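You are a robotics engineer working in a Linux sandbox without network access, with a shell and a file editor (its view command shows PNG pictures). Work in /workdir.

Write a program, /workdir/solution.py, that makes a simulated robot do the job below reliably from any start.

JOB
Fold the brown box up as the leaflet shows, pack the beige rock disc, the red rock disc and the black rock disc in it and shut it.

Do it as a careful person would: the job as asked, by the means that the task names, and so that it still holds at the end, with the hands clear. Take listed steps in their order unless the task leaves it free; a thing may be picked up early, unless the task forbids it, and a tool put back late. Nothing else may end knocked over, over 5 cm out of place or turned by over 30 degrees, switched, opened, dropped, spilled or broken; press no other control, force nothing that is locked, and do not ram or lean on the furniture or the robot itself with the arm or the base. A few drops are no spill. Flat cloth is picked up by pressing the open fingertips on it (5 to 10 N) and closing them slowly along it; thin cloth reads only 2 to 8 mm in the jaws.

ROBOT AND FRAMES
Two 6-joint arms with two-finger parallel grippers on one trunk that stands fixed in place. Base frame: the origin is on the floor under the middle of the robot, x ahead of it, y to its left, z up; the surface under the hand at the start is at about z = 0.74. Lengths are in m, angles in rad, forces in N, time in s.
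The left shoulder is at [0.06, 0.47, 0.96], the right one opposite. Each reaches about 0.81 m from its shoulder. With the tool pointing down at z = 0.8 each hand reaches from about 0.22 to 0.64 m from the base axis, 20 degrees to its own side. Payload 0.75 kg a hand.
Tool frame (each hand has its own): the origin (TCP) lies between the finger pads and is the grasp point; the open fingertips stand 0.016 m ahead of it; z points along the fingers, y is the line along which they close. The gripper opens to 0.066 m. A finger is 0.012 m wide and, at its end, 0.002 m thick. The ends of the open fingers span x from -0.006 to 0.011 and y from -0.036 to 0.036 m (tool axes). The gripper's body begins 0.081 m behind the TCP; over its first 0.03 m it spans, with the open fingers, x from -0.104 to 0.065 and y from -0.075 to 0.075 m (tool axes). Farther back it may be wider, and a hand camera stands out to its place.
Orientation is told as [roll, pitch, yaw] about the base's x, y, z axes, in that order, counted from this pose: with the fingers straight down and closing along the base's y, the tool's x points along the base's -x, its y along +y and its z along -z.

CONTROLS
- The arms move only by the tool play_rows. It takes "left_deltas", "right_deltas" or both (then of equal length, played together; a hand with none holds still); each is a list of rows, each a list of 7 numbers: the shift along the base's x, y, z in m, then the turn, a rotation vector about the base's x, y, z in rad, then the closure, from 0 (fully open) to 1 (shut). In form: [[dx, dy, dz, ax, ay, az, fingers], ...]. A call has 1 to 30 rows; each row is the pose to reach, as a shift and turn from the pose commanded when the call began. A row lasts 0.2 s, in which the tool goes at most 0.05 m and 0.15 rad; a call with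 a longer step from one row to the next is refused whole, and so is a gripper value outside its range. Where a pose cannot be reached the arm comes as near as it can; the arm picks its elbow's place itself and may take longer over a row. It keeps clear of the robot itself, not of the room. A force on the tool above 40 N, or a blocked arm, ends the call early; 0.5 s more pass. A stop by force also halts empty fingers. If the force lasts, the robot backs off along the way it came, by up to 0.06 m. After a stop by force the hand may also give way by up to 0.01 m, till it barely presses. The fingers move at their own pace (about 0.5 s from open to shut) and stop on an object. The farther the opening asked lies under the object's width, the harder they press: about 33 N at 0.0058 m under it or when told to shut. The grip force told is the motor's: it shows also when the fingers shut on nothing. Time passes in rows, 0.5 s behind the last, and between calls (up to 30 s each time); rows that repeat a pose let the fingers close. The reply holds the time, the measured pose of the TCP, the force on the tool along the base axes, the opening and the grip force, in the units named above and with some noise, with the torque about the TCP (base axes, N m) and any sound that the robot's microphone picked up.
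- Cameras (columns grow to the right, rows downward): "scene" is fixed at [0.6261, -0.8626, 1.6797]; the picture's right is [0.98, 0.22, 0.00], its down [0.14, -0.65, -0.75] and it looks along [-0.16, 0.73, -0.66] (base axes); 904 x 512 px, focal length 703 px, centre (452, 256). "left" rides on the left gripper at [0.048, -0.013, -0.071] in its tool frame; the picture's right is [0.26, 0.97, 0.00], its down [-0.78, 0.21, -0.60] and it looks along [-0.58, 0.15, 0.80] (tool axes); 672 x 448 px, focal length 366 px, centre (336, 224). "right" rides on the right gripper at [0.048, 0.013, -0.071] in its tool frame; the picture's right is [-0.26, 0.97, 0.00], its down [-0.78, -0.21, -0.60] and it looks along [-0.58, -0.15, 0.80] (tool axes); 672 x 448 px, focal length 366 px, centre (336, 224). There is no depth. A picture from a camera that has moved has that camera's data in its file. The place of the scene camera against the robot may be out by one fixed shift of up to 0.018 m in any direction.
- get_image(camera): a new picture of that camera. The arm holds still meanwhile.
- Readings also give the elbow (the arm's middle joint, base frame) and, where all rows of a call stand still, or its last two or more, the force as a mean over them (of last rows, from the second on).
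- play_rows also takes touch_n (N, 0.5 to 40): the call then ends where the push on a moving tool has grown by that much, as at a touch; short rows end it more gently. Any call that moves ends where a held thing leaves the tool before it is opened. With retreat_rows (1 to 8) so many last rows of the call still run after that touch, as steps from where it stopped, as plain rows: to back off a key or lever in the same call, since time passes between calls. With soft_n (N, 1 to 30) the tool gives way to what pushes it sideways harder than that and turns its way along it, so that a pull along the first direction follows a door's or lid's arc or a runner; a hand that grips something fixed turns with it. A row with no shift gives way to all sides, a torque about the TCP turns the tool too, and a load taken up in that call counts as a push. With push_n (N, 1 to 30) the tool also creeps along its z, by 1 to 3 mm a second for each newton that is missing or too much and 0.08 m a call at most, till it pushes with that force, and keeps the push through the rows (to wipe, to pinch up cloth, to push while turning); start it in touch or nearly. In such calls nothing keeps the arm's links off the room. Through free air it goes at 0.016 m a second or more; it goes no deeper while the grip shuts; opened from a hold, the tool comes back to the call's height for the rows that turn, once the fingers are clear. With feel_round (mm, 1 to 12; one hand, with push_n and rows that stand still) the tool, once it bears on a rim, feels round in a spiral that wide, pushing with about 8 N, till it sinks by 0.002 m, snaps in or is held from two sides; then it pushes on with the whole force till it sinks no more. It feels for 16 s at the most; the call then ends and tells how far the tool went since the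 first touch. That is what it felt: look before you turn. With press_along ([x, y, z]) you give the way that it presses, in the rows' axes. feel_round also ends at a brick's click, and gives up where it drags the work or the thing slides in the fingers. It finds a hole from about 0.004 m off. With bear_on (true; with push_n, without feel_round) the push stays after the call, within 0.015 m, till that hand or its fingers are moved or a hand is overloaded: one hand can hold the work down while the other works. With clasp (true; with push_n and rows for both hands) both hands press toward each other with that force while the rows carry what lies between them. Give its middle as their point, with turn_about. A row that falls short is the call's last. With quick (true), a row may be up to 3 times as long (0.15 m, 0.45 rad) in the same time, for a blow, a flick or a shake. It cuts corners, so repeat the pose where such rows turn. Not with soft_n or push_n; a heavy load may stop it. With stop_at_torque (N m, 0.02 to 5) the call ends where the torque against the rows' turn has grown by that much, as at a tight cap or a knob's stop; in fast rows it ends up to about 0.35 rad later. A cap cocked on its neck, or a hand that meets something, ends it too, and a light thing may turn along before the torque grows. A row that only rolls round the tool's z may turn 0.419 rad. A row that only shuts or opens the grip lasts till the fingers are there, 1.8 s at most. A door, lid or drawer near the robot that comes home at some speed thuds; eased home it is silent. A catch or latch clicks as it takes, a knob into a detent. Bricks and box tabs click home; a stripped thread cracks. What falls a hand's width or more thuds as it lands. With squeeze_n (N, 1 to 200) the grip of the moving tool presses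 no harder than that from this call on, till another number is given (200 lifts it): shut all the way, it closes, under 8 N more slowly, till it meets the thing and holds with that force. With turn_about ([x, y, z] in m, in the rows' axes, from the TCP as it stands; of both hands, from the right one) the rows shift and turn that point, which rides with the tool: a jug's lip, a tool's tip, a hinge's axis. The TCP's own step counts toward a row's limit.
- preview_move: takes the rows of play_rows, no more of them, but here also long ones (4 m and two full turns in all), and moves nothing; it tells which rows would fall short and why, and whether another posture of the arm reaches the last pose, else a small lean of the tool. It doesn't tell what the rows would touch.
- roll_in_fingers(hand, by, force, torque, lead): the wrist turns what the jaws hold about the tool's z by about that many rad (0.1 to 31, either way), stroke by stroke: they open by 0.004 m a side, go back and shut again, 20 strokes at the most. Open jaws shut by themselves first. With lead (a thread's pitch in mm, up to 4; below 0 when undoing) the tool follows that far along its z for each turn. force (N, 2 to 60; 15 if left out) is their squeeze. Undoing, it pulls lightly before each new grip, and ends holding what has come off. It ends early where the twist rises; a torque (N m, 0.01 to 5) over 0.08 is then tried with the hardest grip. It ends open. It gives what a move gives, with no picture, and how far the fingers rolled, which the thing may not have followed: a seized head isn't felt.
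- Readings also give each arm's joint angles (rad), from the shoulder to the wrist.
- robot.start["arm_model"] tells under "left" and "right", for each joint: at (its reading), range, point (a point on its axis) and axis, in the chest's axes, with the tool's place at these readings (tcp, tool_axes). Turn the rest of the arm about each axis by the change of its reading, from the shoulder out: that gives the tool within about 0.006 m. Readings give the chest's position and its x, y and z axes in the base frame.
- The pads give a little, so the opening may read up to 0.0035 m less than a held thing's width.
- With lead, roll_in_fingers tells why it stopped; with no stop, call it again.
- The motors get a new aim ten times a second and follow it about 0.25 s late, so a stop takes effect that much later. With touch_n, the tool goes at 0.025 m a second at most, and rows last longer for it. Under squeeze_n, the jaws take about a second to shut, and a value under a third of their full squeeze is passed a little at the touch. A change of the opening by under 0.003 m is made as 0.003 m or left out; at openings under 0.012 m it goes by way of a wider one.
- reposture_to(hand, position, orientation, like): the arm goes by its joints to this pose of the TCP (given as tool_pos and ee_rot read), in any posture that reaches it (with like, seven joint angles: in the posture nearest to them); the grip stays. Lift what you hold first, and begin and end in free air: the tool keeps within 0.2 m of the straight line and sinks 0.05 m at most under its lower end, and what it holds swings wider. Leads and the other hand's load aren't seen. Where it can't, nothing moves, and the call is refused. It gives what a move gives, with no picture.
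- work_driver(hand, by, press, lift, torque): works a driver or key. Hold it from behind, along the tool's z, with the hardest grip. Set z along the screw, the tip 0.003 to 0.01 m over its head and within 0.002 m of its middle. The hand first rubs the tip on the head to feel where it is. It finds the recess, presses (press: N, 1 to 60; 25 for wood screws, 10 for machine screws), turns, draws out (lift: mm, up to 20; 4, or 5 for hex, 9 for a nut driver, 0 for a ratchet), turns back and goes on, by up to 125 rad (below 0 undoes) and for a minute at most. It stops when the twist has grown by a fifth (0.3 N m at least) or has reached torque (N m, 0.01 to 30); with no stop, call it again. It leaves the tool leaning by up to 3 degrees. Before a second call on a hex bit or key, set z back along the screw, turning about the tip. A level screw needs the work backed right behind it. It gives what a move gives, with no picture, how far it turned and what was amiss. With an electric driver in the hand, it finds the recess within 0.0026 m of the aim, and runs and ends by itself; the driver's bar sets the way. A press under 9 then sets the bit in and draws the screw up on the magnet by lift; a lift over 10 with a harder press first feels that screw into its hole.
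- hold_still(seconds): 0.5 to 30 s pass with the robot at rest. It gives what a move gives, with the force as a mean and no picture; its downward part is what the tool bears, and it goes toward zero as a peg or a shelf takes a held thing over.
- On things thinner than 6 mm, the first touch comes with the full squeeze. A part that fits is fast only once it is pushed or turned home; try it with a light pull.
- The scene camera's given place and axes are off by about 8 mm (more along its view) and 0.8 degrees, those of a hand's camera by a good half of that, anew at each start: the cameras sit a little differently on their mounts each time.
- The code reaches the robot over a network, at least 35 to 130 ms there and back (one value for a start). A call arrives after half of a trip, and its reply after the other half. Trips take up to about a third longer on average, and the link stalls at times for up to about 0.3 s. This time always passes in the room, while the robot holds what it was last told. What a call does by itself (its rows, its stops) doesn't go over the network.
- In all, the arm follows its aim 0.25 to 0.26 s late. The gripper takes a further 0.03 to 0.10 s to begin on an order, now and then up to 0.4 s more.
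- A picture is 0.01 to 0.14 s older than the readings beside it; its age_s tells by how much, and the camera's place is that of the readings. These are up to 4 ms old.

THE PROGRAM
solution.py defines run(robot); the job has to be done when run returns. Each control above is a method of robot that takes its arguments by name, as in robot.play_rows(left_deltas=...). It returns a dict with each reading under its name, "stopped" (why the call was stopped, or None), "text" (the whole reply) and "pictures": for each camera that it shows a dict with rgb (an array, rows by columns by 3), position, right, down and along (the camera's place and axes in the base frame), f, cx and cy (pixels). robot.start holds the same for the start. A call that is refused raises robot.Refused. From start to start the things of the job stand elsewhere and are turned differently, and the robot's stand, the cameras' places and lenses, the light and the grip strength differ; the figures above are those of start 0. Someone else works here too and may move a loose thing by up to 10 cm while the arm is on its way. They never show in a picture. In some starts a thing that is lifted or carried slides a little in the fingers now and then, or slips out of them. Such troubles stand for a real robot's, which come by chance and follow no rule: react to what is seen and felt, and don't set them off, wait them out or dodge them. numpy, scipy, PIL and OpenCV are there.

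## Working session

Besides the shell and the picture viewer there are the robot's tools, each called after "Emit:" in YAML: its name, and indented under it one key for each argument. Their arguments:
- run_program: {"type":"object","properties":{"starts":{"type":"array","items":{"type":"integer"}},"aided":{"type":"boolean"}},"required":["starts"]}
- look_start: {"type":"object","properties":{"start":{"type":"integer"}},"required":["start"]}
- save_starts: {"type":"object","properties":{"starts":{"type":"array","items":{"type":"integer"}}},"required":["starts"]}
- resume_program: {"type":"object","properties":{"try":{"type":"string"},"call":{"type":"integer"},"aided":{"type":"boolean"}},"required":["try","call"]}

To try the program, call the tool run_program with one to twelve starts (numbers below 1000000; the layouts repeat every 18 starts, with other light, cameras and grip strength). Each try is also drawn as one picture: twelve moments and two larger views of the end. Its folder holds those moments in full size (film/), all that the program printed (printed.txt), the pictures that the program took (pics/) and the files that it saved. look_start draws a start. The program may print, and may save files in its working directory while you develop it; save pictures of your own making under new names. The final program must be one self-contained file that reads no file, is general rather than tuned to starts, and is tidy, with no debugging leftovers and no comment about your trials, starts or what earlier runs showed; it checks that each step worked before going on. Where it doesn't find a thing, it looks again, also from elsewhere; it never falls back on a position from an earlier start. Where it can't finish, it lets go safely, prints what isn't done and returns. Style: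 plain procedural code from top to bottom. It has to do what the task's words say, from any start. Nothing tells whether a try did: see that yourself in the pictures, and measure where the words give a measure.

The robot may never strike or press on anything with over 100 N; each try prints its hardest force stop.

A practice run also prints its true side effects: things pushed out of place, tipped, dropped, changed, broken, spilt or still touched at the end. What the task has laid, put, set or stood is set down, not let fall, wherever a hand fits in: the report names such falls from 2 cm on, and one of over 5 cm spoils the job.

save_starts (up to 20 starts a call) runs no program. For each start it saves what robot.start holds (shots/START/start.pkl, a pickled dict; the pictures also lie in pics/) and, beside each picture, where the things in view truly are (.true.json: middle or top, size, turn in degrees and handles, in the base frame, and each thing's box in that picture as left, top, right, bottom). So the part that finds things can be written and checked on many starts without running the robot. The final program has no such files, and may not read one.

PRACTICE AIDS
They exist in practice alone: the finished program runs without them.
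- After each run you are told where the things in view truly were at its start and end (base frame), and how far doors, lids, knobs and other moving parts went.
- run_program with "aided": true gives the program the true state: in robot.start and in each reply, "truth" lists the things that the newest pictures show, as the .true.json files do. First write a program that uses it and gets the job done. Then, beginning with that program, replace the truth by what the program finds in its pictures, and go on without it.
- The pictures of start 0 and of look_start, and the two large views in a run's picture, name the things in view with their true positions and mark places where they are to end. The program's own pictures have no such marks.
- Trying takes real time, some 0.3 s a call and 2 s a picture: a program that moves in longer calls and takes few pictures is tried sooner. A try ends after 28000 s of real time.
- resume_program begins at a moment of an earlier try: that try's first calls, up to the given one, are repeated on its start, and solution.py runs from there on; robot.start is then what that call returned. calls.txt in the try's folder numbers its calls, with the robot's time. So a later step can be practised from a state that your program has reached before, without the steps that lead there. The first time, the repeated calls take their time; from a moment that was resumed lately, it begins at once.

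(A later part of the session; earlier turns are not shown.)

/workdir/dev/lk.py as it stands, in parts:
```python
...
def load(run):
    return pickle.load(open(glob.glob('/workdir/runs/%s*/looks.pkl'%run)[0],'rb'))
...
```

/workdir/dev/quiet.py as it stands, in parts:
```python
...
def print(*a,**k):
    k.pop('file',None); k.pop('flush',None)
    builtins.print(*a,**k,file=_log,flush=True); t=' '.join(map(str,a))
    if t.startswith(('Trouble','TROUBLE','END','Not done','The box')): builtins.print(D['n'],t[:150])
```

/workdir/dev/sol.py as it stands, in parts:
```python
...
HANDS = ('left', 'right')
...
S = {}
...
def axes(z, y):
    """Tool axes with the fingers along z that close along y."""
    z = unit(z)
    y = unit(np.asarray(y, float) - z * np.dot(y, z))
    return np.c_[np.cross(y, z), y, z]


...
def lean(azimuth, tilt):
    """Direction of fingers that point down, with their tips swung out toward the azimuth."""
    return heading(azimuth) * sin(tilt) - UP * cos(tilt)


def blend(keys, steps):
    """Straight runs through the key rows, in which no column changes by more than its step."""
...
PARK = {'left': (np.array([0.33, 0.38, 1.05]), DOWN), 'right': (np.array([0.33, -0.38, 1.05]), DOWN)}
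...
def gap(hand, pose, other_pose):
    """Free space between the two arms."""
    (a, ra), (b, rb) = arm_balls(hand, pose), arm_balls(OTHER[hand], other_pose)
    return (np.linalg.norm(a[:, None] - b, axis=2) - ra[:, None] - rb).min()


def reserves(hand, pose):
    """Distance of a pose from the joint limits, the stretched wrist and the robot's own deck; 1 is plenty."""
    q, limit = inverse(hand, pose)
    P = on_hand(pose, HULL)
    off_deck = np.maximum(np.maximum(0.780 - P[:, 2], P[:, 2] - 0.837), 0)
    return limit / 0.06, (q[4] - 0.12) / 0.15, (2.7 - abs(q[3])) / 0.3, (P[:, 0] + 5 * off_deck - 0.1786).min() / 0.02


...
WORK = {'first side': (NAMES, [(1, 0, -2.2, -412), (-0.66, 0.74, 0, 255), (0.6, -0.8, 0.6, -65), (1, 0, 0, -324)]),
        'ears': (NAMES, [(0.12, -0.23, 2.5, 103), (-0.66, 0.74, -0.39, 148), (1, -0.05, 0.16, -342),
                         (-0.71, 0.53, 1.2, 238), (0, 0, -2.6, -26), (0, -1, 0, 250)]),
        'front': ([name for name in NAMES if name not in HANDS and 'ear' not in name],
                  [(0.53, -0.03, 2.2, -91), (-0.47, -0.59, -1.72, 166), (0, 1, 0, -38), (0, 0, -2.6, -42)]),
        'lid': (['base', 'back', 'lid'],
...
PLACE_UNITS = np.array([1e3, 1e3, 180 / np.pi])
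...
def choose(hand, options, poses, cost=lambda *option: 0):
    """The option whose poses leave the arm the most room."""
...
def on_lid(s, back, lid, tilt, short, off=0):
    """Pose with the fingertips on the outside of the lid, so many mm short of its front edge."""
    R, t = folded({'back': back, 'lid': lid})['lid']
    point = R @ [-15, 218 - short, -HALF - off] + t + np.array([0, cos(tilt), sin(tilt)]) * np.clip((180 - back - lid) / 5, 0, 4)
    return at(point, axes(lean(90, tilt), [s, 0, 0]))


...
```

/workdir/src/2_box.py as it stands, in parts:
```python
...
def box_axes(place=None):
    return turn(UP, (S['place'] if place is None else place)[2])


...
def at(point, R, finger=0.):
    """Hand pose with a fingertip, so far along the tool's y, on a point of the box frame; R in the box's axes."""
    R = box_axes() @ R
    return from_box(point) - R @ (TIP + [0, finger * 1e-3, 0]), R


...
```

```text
truly, parts that move: brown box back wall turns from 90 (shut) to 0 (open) degrees: -0 at the start, -0.2 to 88.7 on the way, 87.2 at the end; brown box right side turns from 90 (shut) to 0 (open) degrees: 0 at the start, 0 to 150.7 on the way, 89.7 at the end; brown box right back ear turns from 90 (shut) to 0 (open) degrees: 0 at the start, -37.3 to 150.7 on the way, 89.3 at the end; brown box front wall turns from 90 (shut) to 0 (open) degrees: -0 at the start, -2.7 to 90.9 on the way, 89.3 at the end; brown box lid turns from 90 (shut) to 0 (open) degrees: -0 at the start, -0 to 95.4 on the way, 95.4 at the end; brown box left side turns from 90 (shut) to 0 (open) degrees: 0 at the start, 0 to 154.9 on the way, 91.5 at the end; brown box left back ear turns from 90 (shut) to 0 (open) degrees: 0 at the start, -53.7 to 151.5 on the way, 89.5 at the end; brown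 box wall top turns from 90 (shut) to 0 (open) degrees: -0 at the start, -0.3 to 98.8 on the way, 89.9 at the end
The box is folded, packed and shut.

start 306: the program ran to its end; ended at 960 s after 460 calls; force stops 0; side effects: none; picture: runs/130_start306/film.png
truly, at the start (base frame, m): brown box middle [0.317, 0.175, 0.741], turned -45.0 degrees; rock disc middle [0.455, -0.065, 0.753], turned -164.0 degrees; brown box inside top [0.319, 0.176, 0.743], turned -45.0 degrees; rock disc middle [0.496, -0.134, 0.753], turned -149.0 degrees; rock disc middle [0.537, -0.202, 0.753], turned -134.0 degrees; brown box front wall middle [0.259, 0.115, 0.741], turned to -0.0 degrees (shut 90.0, open 0.0); brown box right side middle [0.402, 0.092, 0.741], turned to 0.0 degrees (shut 90.0, open 0.0); brown box wall top middle [0.241, 0.098, 0.741], turned to -0.0 degrees (shut 90.0, open 0.0); brown box right front ear middle [0.341, 0.031, 0.741], turned to -0.0 degrees (shut 90.0, open 0.0); brown box back wall middle [0.376, 0.234, 0.741], turned to -0.0 degrees (shut 90.0, open 0.0); brown box inner wall middle [0.224, 0.08, 0.741], turned to 0.0 degrees (shut 90.0, open 0.0); brown box right back ear middle [0.459, 0.15, 0.741], turned to 0.0 degrees (shut 90.0, open 0.0); brown box left side middle [0.233, 0.258, 0.741], turned to 0.0 degrees (shut 90.0, open 0.0); brown box left front ear middle [0.174, 0.197, 0.741], turned to -0.0 degrees (shut 90.0, open 0.0); brown box lid middle [0.431, 0.289, 0.741], turned to -0.0 degrees (shut 90.0, open 0.0); brown box left back ear middle [0.292, 0.316, 0.741], turned to 0.0 degrees (shut 90.0, open 0.0)
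truly, at the end (base frame, m): brown box middle [0.323, 0.1, 0.741], turned -26.0 degrees; brown box inside top [0.324, 0.102, 0.743], turned -26.0 degrees; brown box back wall middle [0.35, 0.157, 0.763], turned to 87.3 degrees (shut 90.0, open 0.0); brown box left lid wing middle [0.242, 0.145, 0.765], turned to 89.3 degrees (shut 90.0, open 0.0); brown box lid middle [0.326, 0.106, 0.781], turned to 96.0 degrees (shut 90.0, open 0.0); brown box left side middle [0.236, 0.142, 0.763], turned to 90.6 degrees (shut 90.0, open 0.0); disc tray middle [0.496, -0.134, 0.744], turned -149.0 degrees; brown box wall top middle [0.297, 0.047, 0.784], turned to 92.6 degrees (shut 90.0, open 0.0); disc box leaflet middle [0.697, 0.435, 0.873], turned -51.0 degrees; brown box left front ear middle [0.235, 0.078, 0.763], turned to 89.6 degrees (shut 90.0, open 0.0); brown box right lid wing middle [0.408, 0.065, 0.765], turned to 89.9 degrees (shut 90.0, open 0.0); brown box lid flap middle [0.301, 0.055, 0.761], turned to 83.4 degrees (shut 90.0, open 0.0); brown box inner wall middle [0.299, 0.051, 0.763], turned to 86.5 degrees (shut 90.0, open 0.0); brown box right side middle [0.41, 0.058, 0.763], turned to 90.5 degrees (shut 90.0, open 0.0); brown box front wall middle [0.296, 0.044, 0.763], turned to 89.3 degrees (shut 90.0, open 0.0)
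truly, parts that move: brown box front wall turns from 90 (shut) to 0 (open) degrees: -0 at the start, -2.5 to 91.1 on the way, 89.3 at the end; brown box right side turns from 90 (shut) to 0 (open) degrees: 0 at the start, 0 to 159.4 on the way, 90.5 at the end; brown box wall top turns from 90 (shut) to 0 (open) degrees: -0 at the start, -0.2 to 98.2 on the way, 92.6 at the end; brown box right front ear turns from 90 (shut) to 0 (open) degrees: -0 at the start, -66.4 to 152.7 on the way, 89.6 at the end; brown box back wall turns from 90 (shut) to 0 (open) degrees: -0 at the start, -0.2 to 87.3 on the way, 87.3 at the end; brown box inner wall turns from 90 (shut) to 0 (open) degrees: 0 at the start, 0 to 108.7 on the way, 86.5 at the end; brown box right back ear turns from 90 (shut) to 0 (open) degrees: 0 at the start, -66.7 to 152 on the way, 89.4 at the end; brown box left side turns from 90 (shut) to 0 (open) degrees: 0 at the start, 0 to 153.7 on the way, 90.6 at the end
The box is folded, packed and shut.

start 307: the program ran to its end; ended at 922 s after 462 calls; force stops 0; side effects: none; picture: runs/130_start307/film.png
truly, at the start (base frame, m): brown box middle [0.372, 0.075, 0.741], turned -69.0 degrees; rock disc middle [0.603, -0.215, 0.753], turned 17.0 degrees; brown box inside top [0.374, 0.075, 0.743], turned -69.0 degrees; rock disc middle [0.561, -0.148, 0.753], turned 32.0 degrees; rock disc middle [0.518, -0.08, 0.753], turned 47.0 degrees; brown box front wall middle [0.295, 0.044, 0.741], turned to -0.0 degrees (shut 90.0, open 0.0); brown box wall top middle [0.272, 0.035, 0.741], turned to -0.0 degrees (shut 90.0, open 0.0); brown box left front ear middle [0.25, 0.153, 0.741], turned to -0.0 degrees (shut 90.0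, open 0.0); brown box inner wall middle [0.249, 0.026, 0.741], turned to -0.0 degrees (shut 90.0, open 0.0); brown box left side middle [0.329, 0.185, 0.741], turned to 0.0 degrees (shut 90.0, open 0.0); brown box right front ear middle [0.336, -0.066, 0.741], turned to -0.0 degrees (shut 90.0, open 0.0); brown box back wall middle [0.45, 0.105, 0.741], turned to -0.0 degrees (shut 90.0, open 0.0); brown box left back ear middle [0.406, 0.214, 0.741], turned to 0.0 degrees (shut 90.0, open 0.0); brown box right side middle [0.416, -0.035, 0.741], turned to 0.0 degrees (shut 90.0, open 0.0); brown box right back ear middle [0.492, -0.005, 0.741], turned to 0.0 degrees (shut 90.0, open 0.0); brown box lid middle [0.522, 0.134, 0.741], turned to -0.0 degrees (shut 90.0, open 0.0)
truly, at the end (base frame, m): brown box middle [0.316, 0.099, 0.741], turned -25.0 degrees; brown box inside top [0.317, 0.101, 0.743], turned -25.0 degrees; brown box back wall middle [0.343, 0.156, 0.763], turned to 87.3 degrees (shut 90.0, open 0.0); brown box left lid wing middle [0.235, 0.143, 0.766], turned to 91.5 degrees (shut 90.0, open 0.0); brown box lid middle [0.319, 0.106, 0.782], turned to 95.4 degrees (shut 90.0, open 0.0); brown box left side middle [0.229, 0.141, 0.763], turned to 90.1 degrees (shut 90.0, open 0.0); brown box wall top middle [0.291, 0.046, 0.785], turned to 89.1 degrees (shut 90.0, open 0.0); brown box left front ear middle [0.228, 0.076, 0.763], turned to 89.5 degrees (shut 90.0, open 0.0); brown box right lid wing middle [0.401, 0.065, 0.766], turned to 90.8 degrees (shut 90.0, open 0.0); brown box lid flap middle [0.295, 0.054, 0.762], turned to 84.1 degrees (shut 90.0, open 0.0); brown box right side middle [0.403, 0.058, 0.763], turned to 89.7 degrees (shut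 90.0, open 0.0); brown box inner wall middle [0.293, 0.05, 0.764], turned to 89.9 degrees (shut 90.0, open 0.0); brown box front wall middle [0.29, 0.043, 0.763], turned to 89.3 degrees (shut 90.0, open 0.0)
truly, parts that move: brown box front wall turns from 90 (shut) to 0 (open) degrees: -0 at the start, -5 to 90.9 on the way, 89.3 at the end; brown box wall top turns from 90 (shut) to 0 (open) degrees: -0 at the start, -1.8 to 96.9 on the way, 89.1 at the end; brown box left front ear turns from 90 (shut) to 0 (open) degrees: -0 at the start, -31.6 to 146.6 on the way, 89.5 at the end; brown box inner wall turns from 90 (shut) to 0 (open) degrees: -0 at the start, -1.2 to 108.7 on the way, 89.9 at the end; brown box left side turns from 90 (shut) to 0 (open) degrees: 0 at the start, 0 to 149.2 on the way, 90.1 at the end; brown box right front ear turns from 90 (shut) to 0 (open) degrees: -0 at the start, -64.4 to 142.8 on the way, 89.5 at the end; brown box back wall turns from 90 (shut) to 0 (open) degrees: -0 at the start, -0.4 to 90.6 on the way, 87.3 at the end; brown box left back ear turns from 90 (shut) to 0 (open) degrees: 0 at the start, -32.2 to 167.8 on the way, 89.4 at the end
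The box is folded, packed and shut.

start 308: the program ran to its end; ended at 1229 s after 588 calls; force stops 0; side effects: none; picture: runs/130_start308/film.png
truly, at the start (base frame, m): brown box middle [0.321, 0.18, 0.741], turned -48.0 degrees; rock disc middle [0.471, -0.029, 0.753], turned -138.0 degrees; brown box inside top [0.323, 0.181, 0.743], turned -48.0 degrees; rock disc middle [0.539, -0.072, 0.753], turned -123.0 degrees; rock disc middle [0.606, -0.115, 0.753], turned -108.0 degrees; brown box right front ear middle [0.337, 0.035, 0.741], turned to -0.0 degrees (shut 90.0, open 0.0); brown box right side middle [0.401, 0.092, 0.741], turned to 0.0 degrees (shut 90.0, open 0.0); brown box front wall middle [0.26, 0.124, 0.741], turned to -0.0 degrees (shut 90.0, open 0.0); disc tray middle [0.539, -0.072, 0.744], turned -123.0 degrees; brown box wall top middle [0.241, 0.107, 0.741], turned to -0.0 degrees (shut 90.0, open 0.0); brown box back wall middle [0.383, 0.236, 0.741], turned to -0.0 degrees (shut 90.0, open 0.0); brown box inner wall middle [0.223, 0.091, 0.741], turned to 0.0 degrees (shut 90.0, open 0.0); brown box right back ear middle [0.462, 0.147, 0.741], turned to 0.0 degrees (shut 90.0, open 0.0); brown box left side middle [0.242, 0.268, 0.741], turned to 0.0 degrees (shut 90.0, open 0.0); brown box left front ear middle [0.179, 0.21, 0.741], turned to -0.0 degrees (shut 90.0, open 0.0); brown box left back ear middle [0.304, 0.323, 0.741], turned to 0.0 degrees (shut 90.0, open 0.0)
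truly, at the end (base frame, m): brown box middle [0.323, 0.094, 0.741], turned -22.0 degrees; brown box inside top [0.324, 0.096, 0.743], turned -22.0 degrees; brown box back wall middle [0.346, 0.153, 0.763], turned to 87.2 degrees (shut 90.0, open 0.0); brown box left lid wing middle [0.239, 0.133, 0.766], turned to 89.3 degrees (shut 90.0, open 0.0); brown box lid middle [0.326, 0.101, 0.782], turned to 95.2 degrees (shut 90.0, open 0.0); brown box left side middle [0.234, 0.13, 0.763], turned to 90.5 degrees (shut 90.0, open 0.0); brown box right lid wing middle [0.41, 0.065, 0.766], turned to 90.2 degrees (shut 90.0, open 0.0); brown box wall top middle [0.302, 0.04, 0.784], turned to 92.3 degrees (shut 90.0, open 0.0); brown box left front ear middle [0.237, 0.066, 0.763], turned to 89.6 degrees (shut 90.0, open 0.0); brown box right side middle [0.413, 0.059, 0.763], turned to 89.7 degrees (shut 90.0, open 0.0); brown box lid flap middle [0.305, 0.048, 0.762], turned to 84.3 degrees (shut 90.0, open 0.0); disc box leaflet middle [0.706, 0.441, 0.873], turned -49.0 degrees; brown box inner wall middle [0.303, 0.044, 0.763], turned to 86.8 degrees (shut 90.0, open 0.0); brown box front wall middle [0.3, 0.037, 0.763], turned to 89.3 degrees (shut 90.0, open 0.0)
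truly, parts that move: brown box right front ear turns from 90 (shut) to 0 (open) degrees: -0 at the start, -55.4 to 145 on the way, 89.6 at the end; brown box right side turns from 90 (shut) to 0 (open) degrees: 0 at the start, 0 to 156.2 on the way, 89.7 at the end; brown box front wall turns from 90 (shut) to 0 (open) degrees: -0 at the start, -3.2 to 90.7 on the way, 89.3 at the end; brown box wall top turns from 90 (shut) to 0 (open) degrees: -0 at the start, -0.2 to 97.7 on the way, 92.3 at the end; brown box back wall turns from 90 (shut) to 0 (open) degrees: -0 at the start, -0.4 to 90.6 on the way, 87.2 at the end; brown box inner wall turns from 90 (shut) to 0 (open) degrees: 0 at the start, 0 to 109.1 on the way, 86.8 at the end; brown box right back ear turns from 90 (shut) to 0 (open) degrees: 0 at the start, -55.8 to 157.6 on the way, 89.3 at the end; brown box left side turns from 90 (shut) to 0 (open) degrees: 0 at the start, 0 to 159.3 on the way, 90.5 at the end
Trouble while folding the front wall: the tabs did not click
Trouble while folding the front wall: the tabs did not click
Trouble while folding the front wall: the tabs did not click
Trouble while folding the front wall: the tabs did not click
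The box is folded, packed and shut.

start 312: the program ran to its end; ended at 910 s after 444 calls; force stops 0; side effects: none; picture: runs/130_start312/film.png
truly, at the start (base frame, m): brown box middle [0.382, 0.22, 0.741], turned -46.0 degrees; rock disc middle [0.558, 0.023, 0.753], turned -174.0 degrees; brown box inside top [0.383, 0.222, 0.743], turned -46.0 degrees; rock disc middle [0.587, -0.052, 0.753], turned -159.0 degrees; rock disc middle [0.616, -0.126, 0.753], turned -144.0 degrees; brown box back wall middle [0.442, 0.278, 0.741], turned to -0.0 degrees (shut 90.0, open 0.0); brown box left back ear middle [0.36, 0.363, 0.741], turned to 0.0 degrees (shut 90.0, open 0.0); brown box lid middle [0.498, 0.332, 0.741], turned to -0.0 degrees (shut 90.0, open 0.0); brown box left side middle [0.3, 0.306, 0.741], turned to 0.0 degrees (shut 90.0, open 0.0); brown box left lid wing middle [0.425, 0.412, 0.741], turned to 0.0 degrees (shut 90.0, open 0.0); brown box right back ear middle [0.523, 0.193, 0.741], turned to 0.0 degrees (shut 90.0, open 0.0); brown box front wall middle [0.322, 0.163, 0.741], turned to -0.0 degrees (shut 90.0, open 0.0); brown box right lid wing middle [0.575, 0.256, 0.741], turned to 0.0 degrees (shut 90.0, open 0.0); brown box lid flap middle [0.551, 0.383, 0.741], turned to 0.0 degrees (shut 90.0, open 0.0); brown box right side middle [0.464, 0.135, 0.741], turned to 0.0 degrees (shut 90.0, open 0.0); brown box left front ear middle [0.239, 0.246, 0.741], turned to -0.0 degrees (shut 90.0, open 0.0)
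truly, at the end (base frame, m): brown box inside top [0.315, 0.119, 0.743], turned -27.0 degrees; brown box back wall middle [0.343, 0.174, 0.763], turned to 87.2 degrees (shut 90.0, open 0.0); brown box left lid wing middle [0.234, 0.163, 0.767], turned to 89.3 degrees (shut 90.0, open 0.0); brown box lid middle [0.318, 0.124, 0.783], turned to 94.8 degrees (shut 90.0, open 0.0); brown box left side middle [0.228, 0.161, 0.763], turned to 90.0 degrees (shut 90.0, open 0.0); brown box wall top middle [0.289, 0.066, 0.785], turned to 89.1 degrees (shut 90.0, open 0.0); brown box left front ear middle [0.227, 0.097, 0.763], turned to 89.5 degrees (shut 90.0, open 0.0); brown box right lid wing middle [0.399, 0.081, 0.767], turned to 89.9 degrees (shut 90.0, open 0.0); brown box lid flap middle [0.292, 0.073, 0.763], turned to 84.8 degrees (shut 90.0, open 0.0); brown box inner wall middle [0.29, 0.069, 0.764], turned to 90.0 degrees (shut 90.0, open 0.0); brown box right side middle [0.401, 0.075, 0.763], turned to 89.7 degrees (shut 90.0, open 0.0); brown box front wall middle [0.287, 0.063, 0.763], turned to 89.3 degrees (shut 90.0, open 0.0)
truly, parts that move: brown box back wall turns from 90 (shut) to 0 (open) degrees: -0 at the start, -1.1 to 89.9 on the way, 87.2 at the end; brown box left back ear turns from 90 (shut) to 0 (open) degrees: 0 at the start, -64.3 to 150.7 on the way, 89.4 at the end; brown box lid turns from 90 (shut) to 0 (open) degrees: -0 at the start, -0 to 94.8 on the way, 94.8 at the end; brown box left side turns from 90 (shut) to 0 (open) degrees: 0 at the start, 0 to 158.1 on the way, 90 at the end; brown box left lid wing turns from 90 (shut) to 0 (open) degrees: 0 at the start, -1 to 131.7 on the way, 89.3 at the end; brown box right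 back ear turns from 90 (shut) to 0 (open) degrees: 0 at the start, -53.6 to 151.2 on the way, 89.3 at the end; brown box front wall turns from 90 (shut) to 0 (open) degrees: -0 at the start, -2.4 to 90.8 on the way, 89.3 at the end; brown box right lid wing turns from 90 (shut) to 0 (open) degrees: 0 at the start, -0.3 to 118.1 on the way, 89.9 at the end
The box is folded, packed and shut.

start 313: the program ran to its end; ended at 893 s after 417 calls; force stops 0; side effects: none; picture: runs/130_start313/film.png
truly, at the start (base frame, m): brown box middle [0.37, 0.091, 0.741], turned -44.0 degrees; rock disc middle [0.583, -0.309, 0.753], turned 33.0 degrees; brown box inside top [0.371, 0.093, 0.743], turned -44.0 degrees; rock disc middle [0.523, -0.256, 0.753], turned 48.0 degrees; rock disc middle [0.463, -0.203, 0.753], turned 63.0 degrees; brown box right front ear middle [0.395, -0.052, 0.741], turned to -0.0 degrees (shut 90.0, open 0.0); disc tray middle [0.523, -0.256, 0.744], turned 48.0 degrees; brown box front wall middle [0.312, 0.032, 0.741], turned to -0.0 degrees (shut 90.0, open 0.0); brown box left side middle [0.285, 0.174, 0.741], turned to 0.0 degrees (shut 90.0, open 0.0); brown box wall top middle [0.295, 0.014, 0.741], turned to -0.0 degrees (shut 90.0, open 0.0); brown box back wall middle [0.428, 0.151, 0.741], turned to -0.0 degrees (shut 90.0, open 0.0); brown box left front ear middle [0.226, 0.112, 0.741], turned to -0.0 degrees (shut 90.0, open 0.0); brown box inner wall middle [0.278, -0.004, 0.741], turned to 0.0 degrees (shut 90.0, open 0.0); brown box left back ear middle [0.342, 0.233, 0.741], turned to 0.0 degrees (shut 90.0, open 0.0); brown box right side middle [0.455, 0.009, 0.741], turned to 0.0 degrees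 (shut 90.0, open 0.0); brown box right back ear middle [0.512, 0.069, 0.741], turned to 0.0 degrees (shut 90.0, open 0.0)
truly, at the end (base frame, m): brown box inside top [0.322, 0.099, 0.743], turned -23.0 degrees; brown box back wall middle [0.346, 0.155, 0.763], turned to 87.2 degrees (shut 90.0, open 0.0); disc tray middle [0.523, -0.256, 0.744], turned 48.0 degrees; brown box left lid wing middle [0.239, 0.139, 0.766], turned to 88.1 degrees (shut 90.0, open 0.0); brown box lid middle [0.324, 0.104, 0.782], turned to 95.4 degrees (shut 90.0, open 0.0); brown box left side middle [0.233, 0.136, 0.763], turned to 90.7 degrees (shut 90.0, open 0.0); brown box wall top middle [0.298, 0.044, 0.784], turned to 92.6 degrees (shut 90.0, open 0.0); brown box right lid wing middle [0.408, 0.066, 0.766], turned to 89.7 degrees (shut 90.0, open 0.0); brown box left front ear middle [0.235, 0.071, 0.763], turned to 89.6 degrees (shut 90.0, open 0.0); brown box right side middle [0.41, 0.059, 0.763], turned to 89.7 degrees (shut 90.0, open 0.0); brown box lid flap middle [0.302, 0.051, 0.762], turned to 84.1 degrees (shut 90.0, open 0.0); brown box inner wall middle [0.3, 0.047, 0.763], turned to 86.5 degrees (shut 90.0, open 0.0); brown box front wall middle [0.297, 0.041, 0.763], turned to 89.3 degrees (shut 90.0, open 0.0)
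truly, parts that move: brown box right front ear turns from 90 (shut) to 0 (open) degrees: -0 at the start, -54.9 to 146.4 on the way, 89.5 at the end; brown box front wall turns from 90 (shut) to 0 (open) degrees: -0 at the start, -0.6 to 91.1 on the way, 89.3 at the end; brown box left side turns from 90 (shut) to 0 (open) degrees: 0 at the start, 0 to 153.9 on the way, 90.7 at the end; brown box wall top turns from 90 (shut) to 0 (open) degrees: -0 at the start, -0.2 to 98.1 on the way, 92.6 at the end; brown box back wall turns from 90 (shut) to 0 (open) degrees: -0 at the start, -0.3 to 88.6 on the way, 87.2 at the end; brown box left front ear turns from 90 (shut) to 0 (open) degrees: -0 at the start, -49.5 to 142.3 on the way, 89.6 at the end; brown box inner wall turns from 90 (shut) to 0 (open) degrees: 0 at the start, 0 to 109.2 on the way, 86.5 at the end; brown box left back ear turns from 90 (shut) to 0 (open) degrees: 0 at the start, -49.9 to 152.5 on the way, 89.4 at the end
The box is folded, packed and shut.

start 316: the program ran to its end; ended at 1136 s after 570 calls; force stops 3, the hardest at 42 N; side effects: none; picture: runs/130_start316/film.png
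truly, at the start (base frame, m): brown box middle [0.32, 0.101, 0.741], turned -53.0 degrees; rock disc middle [0.485, -0.111, 0.753], turned -156.0 degrees; brown box inside top [0.321, 0.102, 0.743], turned -53.0 degrees; rock disc middle [0.535, -0.174, 0.753], turned -141.0 degrees; rock disc middle [0.585, -0.236, 0.753], turned -126.0 degrees; brown box back wall middle [0.386, 0.151, 0.741], turned to -0.0 degrees (shut 90.0, open 0.0); brown box right side middle [0.391, 0.007, 0.741], turned to 0.0 degrees (shut 90.0, open 0.0); brown box front wall middle [0.253, 0.051, 0.741], turned to -0.0 degrees (shut 90.0, open 0.0); brown box right back ear middle [0.456, 0.057, 0.741], turned to 0.0 degrees (shut 90.0, open 0.0); brown box wall top middle [0.233, 0.037, 0.741], turned to -0.0 degrees (shut 90.0, open 0.0); brown box right front ear middle [0.322, -0.044, 0.741], turned to -0.0 degrees (shut 90.0, open 0.0); brown box inner wall middle [0.214, 0.022, 0.741], turned to 0.0 degrees (shut 90.0, open 0.0); brown box left side middle [0.249, 0.196, 0.741], turned to 0.0 degrees (shut 90.0, open 0.0); brown box lid middle [0.448, 0.198, 0.741], turned to -0.0 degrees (shut 90.0, open 0.0); brown box left back ear middle [0.315, 0.245, 0.741], turned to 0.0 degrees (shut 90.0, open 0.0); brown box left front ear middle [0.18, 0.145, 0.741], turned to -0.0 degrees (shut 90.0, open 0.0)
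truly, at the end (base frame, m): brown box middle [0.331, 0.047, 0.741], turned -20.0 degrees; rock disc middle [0.286, 0.088, 0.752], turned -113.0 degrees; brown box inside top [0.332, 0.049, 0.743], turned -20.0 degrees; rock disc middle [0.383, 0.051, 0.752], turned -103.0 degrees; rock disc middle [0.333, 0.061, 0.752], turned -81.0 degrees; brown box lid flap middle [0.365, 0.139, 0.896], turned to 61.9 degrees (shut 90.0, open 0.0); brown box left lid wing middle [0.271, 0.161, 0.836], turned to 79.2 degrees (shut 90.0, open 0.0); brown box lid middle [0.366, 0.142, 0.83], turned to 28.9 degrees (shut 90.0, open 0.0); brown box right lid wing middle [0.447, 0.096, 0.836], turned to 89.9 degrees (shut 90.0, open 0.0); brown box left back ear middle [0.284, 0.128, 0.763], turned to 86.1 degrees (shut 90.0, open 0.0); brown box back wall middle [0.357, 0.118, 0.758], turned to 49.8 degrees (shut 90.0, open 0.0); disc tray middle [0.535, -0.174, 0.744], turned -141.0 degrees; brown box left side middle [0.24, 0.081, 0.763], turned to 89.0 degrees (shut 90.0, open 0.0); brown box right back ear middle [0.42, 0.079, 0.763], turned to 86.0 degrees (shut 90.0, open 0.0)
truly, parts that move: brown box back wall turns from 90 (shut) to 0 (open) degrees: -0 at the start, -0.3 to 91 on the way, 49.8 at the end; brown box right side turns from 90 (shut) to 0 (open) degrees: 0 at the start, 0 to 154.2 on the way, 89.2 at the end; brown box front wall turns from 90 (shut) to 0 (open) degrees: -0 at the start, -2.4 to 90.9 on the way, 89.3 at the end; brown box right back ear turns from 90 (shut) to 0 (open) degrees: 0 at the start, -49.3 to 150 on the way, 86 at the end; brown box wall top turns from 90 (shut) to 0 (open) degrees: -0 at the start, -0.2 to 90.8 on the way, 89.8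 at the end; brown box right front ear turns from 90 (shut) to 0 (open) degrees: -0 at the start, -48.9 to 146.6 on the way, 89.5 at the end; brown box inner wall turns from 90 (shut) to 0 (open) degrees: 0 at the start, 0 to 108.3 on the way, 89.3 at the end; brown box left side turns from 90 (shut) to 0 (open) degrees: 0 at the start, 0 to 154.5 on the way, 89 at the end
Trouble while shutting the box: stopped in row 4 (left hand): the force on the tool passed its limit at 41 N (the readings are from after the stop) (hand on the other arm); the commanded pose is now the measured one
Trouble while shutting the box: stopped in row 5 (left hand): the force on the tool passed its limit at 42 N (the readings are from after the stop) (hand on the other arm); the commanded pose is now the measured one
Trouble while shutting the box: stopped in row 6 (left hand): the force on the tool passed its limit at 40 N (the readings are from after the stop) (hand on the other arm); the commanded pose is now the measured one
Trouble while shutting the box: the left arm has no room to work here
Trouble while shutting the box: the left arm has no room to work here
Trouble while shutting the box: the left arm has no room to work here
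Not done: shutting the box

start 322: the program ran to its end; ended at 946 s after 450 calls; force stops 0; side effects: none; picture: runs/130_start322/film.png
truly, at the start (base frame, m): brown box middle [0.324, 0.105, 0.741], turned -54.0 degrees; rock disc middle [0.413, -0.121, 0.753], turned -152.0 degrees; brown box inside top [0.325, 0.106, 0.743], turned -54.0 degrees; rock disc middle [0.467, -0.179, 0.753], turned -137.0 degrees; rock disc middle [0.521, -0.238, 0.753], turned -122.0 degrees; brown box back wall middle [0.391, 0.154, 0.741], turned to -0.0 degrees (shut 90.0, open 0.0); brown box front wall middle [0.257, 0.056, 0.741], turned to -0.0 degrees (shut 90.0, open 0.0); brown box right side middle [0.393, 0.009, 0.741], turned to 0.0 degrees (shut 90.0, open 0.0); brown box wall top middle [0.236, 0.041, 0.741], turned to -0.0 degrees (shut 90.0, open 0.0); brown box left side middle [0.255, 0.201, 0.741], turned to 0.0 degrees (shut 90.0, open 0.0); brown box right back ear middle [0.46, 0.058, 0.741], turned to 0.0 degrees (shut 90.0, open 0.0); brown box inner wall middle [0.217, 0.027, 0.741], turned to 0.0 degrees (shut 90.0, open 0.0); brown box left back ear middle [0.322, 0.249, 0.741], turned to 0.0 degrees (shut 90.0, open 0.0); brown box right front ear middle [0.324, -0.041, 0.741], turned to -0.0 degrees (shut 90.0, open 0.0); brown box left front ear middle [0.186, 0.15, 0.741], turned to -0.0 degrees (shut 90.0, open 0.0); brown box lid middle [0.455, 0.199, 0.741], turned to -0.0 degrees (shut 90.0, open 0.0)
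truly, at the end (base frame, m): brown box middle [0.31, 0.095, 0.741], turned -24.0 degrees; brown box inside top [0.31, 0.096, 0.743], turned -24.0 degrees; brown box back wall middle [0.335, 0.152, 0.763], turned to 87.2 degrees (shut 90.0, open 0.0); brown box left lid wing middle [0.227, 0.137, 0.766], turned to 88.8 degrees (shut 90.0, open 0.0); brown box lid middle [0.313, 0.101, 0.782], turned to 95.1 degrees (shut 90.0, open 0.0); brown box left side middle [0.222, 0.134, 0.763], turned to 90.2 degrees (shut 90.0, open 0.0); disc tray middle [0.467, -0.179, 0.744], turned -137.0 degrees; brown box wall top middle [0.286, 0.041, 0.785], turned to 90.3 degrees (shut 90.0, open 0.0); brown box right lid wing middle [0.396, 0.062, 0.766], turned to 89.4 degrees (shut 90.0, open 0.0); brown box left front ear middle [0.223, 0.069, 0.763], turned to 89.5 degrees (shut 90.0, open 0.0); brown box lid flap middle [0.289, 0.049, 0.763], turned to 84.4 degrees (shut 90.0, open 0.0); brown box right side middle [0.398, 0.055, 0.763], turned to 89.7 degrees (shut 90.0, open 0.0); brown box inner wall middle [0.287, 0.045, 0.763], turned to 88.7 degrees (shut 90.0, open 0.0); brown box front wall middle [0.285, 0.038, 0.763], turned to 89.3 degrees (shut 90.0, open 0.0)
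truly, parts that move: brown box back wall turns from 90 (shut) to 0 (open) degrees: -0 at the start, -0.5 to 90.6 on the way, 87.2 at the end; brown box front wall turns from 90 (shut) to 0 (open) degrees: -0 at the start, -2.4 to 90.6 on the way, 89.3 at the end; brown box right side turns from 90 (shut) to 0 (open) degrees: 0 at the start, 0 to 153.5 on the way, 89.7 at the end; brown box wall top turns from 90 (shut) to 0 (open) degrees: -0 at the start, -0.2 to 98.2 on the way, 90.3 at the end; brown box left side turns from 90 (shut) to 0 (open) degrees: 0 at the start, 0 to 154.6 on the way, 90.2 at the end; brown box right back ear turns from 90 (shut) to 0 (open) degrees: 0 at the start, -46.8 to 151.1 on the way, 89.3 at the end; brown box inner wall turns from 90 (shut) to 0 (open) degrees: 0 at the start, 0 to 105.9 on the way, 88.7 at the end; brown box left back ear turns from 90 (shut) to 0 (open) degrees: 0 at the start, -52.5 to 150.6 on the way, 89.4 at the end
The box is folded, packed and shut.
```

```bash
cd /workdir; tail -42 runs/130_start302/calls.txt | cut -c1-100 | tr '\n' ';'; echo; ls runs/130_start302/film | tr '\n' ' '; cat > dev/t2.py <<'EOF'
from lk import *
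S.update(pickle.load(open('/workdir/runs/129_start201/states.pkl','rb'))[373])
def at_rim(s, y, z, tilt=20,x=40): return at([x, y, z], axes(lean(90, tilt), [s, 0, 0]))
for place in ((330,43,-24),(331,47,-20),(342,67,-23),(323,66,-24),(320,100,-24),(315,119,-27)):
    S['place']=np.array(place)/PLACE_UNITS; print(place, 'spare', (np.r_[place,1]@np.transpose(WORK['lid'][1])))
    S['aim']={h:PARK[h] for h in HANDS}
    r, = choose('right', [(1,), (-1,)], lambda s: [at_rim(s, -55, z, 35) for z in (47, 77)], lambda s: 0.5 * (at_rim(s, -55, 47, 35)[1][2, 0] > 0))
    back,lid=20,26; bent=min(lid+12,56)
    keys=blend([(back, lid, -40, 30, 12), (min(back + 15, 80), bent, -40, 30, 3), (80, bent - 2, -30, 27, 0),(90, bent, -22, 22, 0), (90, max(bent, 43), -22, 20, 0), (90, 56, -25, 22, 0)], 3)
    for s in (1,-1):
        g=lambda L,R: gap('left',L,R)*1e3
        print('   r',r,'s',s,'cost',0.5 * (box_axes()[:, 1] @ on_lid(s, *keys[-1])[1][:, 0] > 0),'res %.2f'%min(min(reserves('left',on_lid(s,*k))) for k in keys),'gap draw %.0f'%min(g(on_lid(s,*k),at_rim(r,-55,47,35)) for k in keys),
          np.array([g(on_lid(s,90,56,-25,22),at_rim(r,-84,60,30)), g(on_lid(s,90,61,-35,24),at_rim(r,-84,60,20)),g(on_lid(s,90,61,-35,24),at_rim(r,-52,53)),g(on_lid(s,90,77,-35,26),at_rim(r,-52,53)),g(on_lid(s,90,77,-35,26),at_rim(r,-46,53))]),
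          'reslate %.2f'%min(reserves('left',on_lid(s,90,90,-35,26))))
EOF
cd dev; python3 t2.py
```

```text
426 857.2 s reposture_to;427 860.4 s play_rows;428 864.0 s play_rows;429 864.0 s get_image;430 864.1 s get_image;431 871.4 s get_image;432 872.7 s hold_still;433 873.9 s play_rows;434 875.0 s play_rows;435 878.6 s play_rows;436 882.2 s play_rows;437 882.2 s get_image;438 882.3 s get_image;439 893.5 s get_image;440 894.8 s hold_still;441 896.0 s play_rows;442 897.2 s play_rows;443 900.8 s play_rows;444 904.3 s play_rows;445 904.4 s get_image;446 904.5 s get_image;447 913.1 s get_image;448 914.4 s hold_still;449 915.6 s play_rows;450 916.7 s play_rows;451 920.3 s play_rows;452 923.9 s play_rows;453 924.0 s get_image;454 924.1 s get_image;455 933.0 s get_image;456 934.4 s hold_still;457 935.6 s play_rows;458 936.7 s play_rows;459 940.3 s play_rows;460 943.9 s play_rows;461 943.9 s get_image;462 944.0 s get_image;463 954.5 s get_image;464 955.9 s hold_still;465 957.0 s play_rows;466 958.2 s play_rows;467 961.8 s play_rows;
00_0s.png 01_127s.png 02_257s.png 03_449s.png 04_595s.png 05_672s.png 06_762s.png 07_789s.png 08_857s.png 09_913s.png 10_933s.png 11_962s.png (330, 43, -24) spare [78.   7.9  3.4 20.4]
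   r -1 s 1 cost 0.5 res 5.01 gap draw 5 [  5.3   2.7  -4.8 -15.  -14.6] reslate 4.22
   r -1 s -1 cost 0.0 res 4.97 gap draw 16 [28.6 21.8  2.8  9.7  8.8] reslate 4.20
(331, 47, -20) spare [71.  16.8  5.9 10. ]
   r -1 s 1 cost 0.5 res 4.73 gap draw 5 [  5.3   2.7  -4.8 -15.  -14.6] reslate 3.87
   r -1 s -1 cost 0.0 res 4.69 gap draw 16 [28.6 21.8  2.8  9.7  8.8] reslate 3.85
(342, 67, -23) spare [51.8 10.2 27.4 17.8]
   r -1 s 1 cost 0.5 res 4.97 gap draw 5 [  5.3   2.7  -4.8 -15.  -14.6] reslate 4.25
   r -1 s -1 cost 0.0 res 4.94 gap draw 16 [28.6 21.8  2.8  9.7  8.8] reslate 4.23
(323, 66, -24) spare [61.4 18.1 12.2 20.4]
   r -1 s 1 cost 0.5 res 4.80 gap draw 5 [  5.3   2.7  -4.8 -15.  -14.6] reslate 4.09
   r -1 s -1 cost 0.0 res 4.77 gap draw 16 [28.6 21.8  2.8  9.7  8.8] reslate 4.07
(320, 100, -24) spare [33.8 29.3 30.9 20.4]
   r -1 s 1 cost 0.5 res 4.65 gap draw 5 [  5.3   2.7  -4.8 -15.  -14.6] reslate 4.04
   r -1 s -1 cost 0.0 res 4.62 gap draw 16 [28.6 21.8  2.8  9.7  8.8] reslate 4.03
(315, 119, -27) spare [22.2 31.1 39.3 28.2]
   r -1 s 1 cost 0.5 res 4.74 gap draw 5 [  5.3   2.7  -4.8 -15.  -14.6] reslate 4.23
   r -1 s -1 cost 0.0 res 4.72 gap draw 16 [28.6 21.8  2.8  9.7  8.8] reslate 4.23
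```

```bash
cd /workdir; sed -n '402,427p' runs/130_start302/calls.txt | cut -c1-60 | tr '\n' ';'; echo; echo; tail -32 runs/129_start205/calls.txt | cut -c1-60 | tr '\n' ';'; echo; grep -n "shut()" runs/129_start205/log.txt; ls runs/130_start302/pics | tail -48 | grep png | tr '\n' ' '; sed -n '455,500p' runs/130_start316/calls.txt | cut -c1-60 | tr '\n' ';'; ls runs/130_start316/film
```

```text
402 813.4 s play_rows;403 813.4 s get_image;404 813.6 s get_image;405 813.7 s get_image;406 814.1 s get_image;407 817.3 s play_rows;408 819.5 s play_rows;409 823.5 s play_rows;410 825.0 s play_rows;411 831.6 s play_rows;412 833.2 s play_rows;413 834.8 s play_rows;414 836.7 s play_rows;415 840.7 s play_rows;416 842.2 s play_rows;417 843.3 s hold_still;418 844.5 s play_rows;419 845.6 s play_rows;420 847.4 s play_rows;421 848.4 s play_rows;422 849.1 s reposture_to;423 853.5 s play_rows;424 855.3 s play_rows;425 856.5 s play_rows;426 857.2 s reposture_to;427 860.4 s play_rows;

385 798.0 s get_image;386 798.1 s get_image;387 799.4 s play_rows;388 801.7 s play_rows;389 804.5 s play_rows;390 804.5 s get_image;391 806.9 s play_rows;392 807.0 s get_image;393 807.2 s get_image;394 807.2 s get_image;395 807.7 s get_image;396 810.8 s play_rows;397 811.8 s play_rows;398 813.9 s play_rows;399 817.9 s play_rows;400 819.5 s play_rows;401 826.0 s play_rows;402 827.6 s play_rows;403 829.1 s play_rows;404 831.0 s play_rows;405 835.0 s play_rows;406 837.6 s play_rows;407 838.9 s play_rows;408 841.0 s play_rows;409 843.0 s play_rows;410 847.1 s play_rows;411 850.7 s play_rows;412 856.2 s hold_still;413 859.0 s play_rows;414 859.1 s get_image;415 859.2 s get_image;416 871.6 s play_rows;
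131:394 t=807 shut()
422_scene.png 424_right.png 429_scene.png 430_left.png 434_scene.png 436_right.png 437_scene.png 438_left.png 439_scene.png 463_scene.png 464_left.png 465_scene.png 471_scene.png 472_left.png 473_scene.png 479_scene.png 480_left.png 481_scene.png 487_scene.png 488_left.png 489_scene.png 495_scene.png 496_left.png 497_scene.png 455 884.3 s play_rows;456 884.3 s get_image;457 884.4 s get_image;458 885.8 s play_rows;459 888.1 s play_rows;460 890.9 s play_rows;461 891.0 s get_image;462 893.3 s play_rows;463 893.3 s get_image;464 893.5 s get_image;465 893.6 s get_image;466 894.0 s get_image;467 897.4 s play_rows;468 898.4 s play_rows;469 899.3 s play_rows;470 900.3 s play_rows;471 902.4 s play_rows;472 906.0 s play_rows;473 907.6 s play_rows;474 914.2 s play_rows;475 915.7 s play_rows;476 917.3 s play_rows;477 919.2 s play_rows;478 923.2 s play_rows;479 924.5 s play_rows;480 925.5 s hold_still;481 926.7 s play_rows;482 927.8 s play_rows;483 929.8 s play_rows;484 930.7 s play_rows;485 931.5 s reposture_to;486 935.7 s play_rows;487 937.7 s play_rows;488 939.0 s play_rows;489 939.8 s reposture_to;490 943.2 s play_rows;491 946.8 s play_rows;492 946.8 s get_image;493 946.9 s get_image;494 957.9 s get_image;495 961.7 s play_rows;496 965.2 s play_rows;497 966.2 s play_rows;498 967.1 s play_rows;499 968.1 s play_rows;500 970.3 s play_rows;00_0s.png
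01_122s.png
02_376s.png
03_518s.png
04_698s.png
05_774s.png
06_840s.png
07_894s.png
08_958s.png
09_1021s.png
10_1107s.png
11_1136s.png
```

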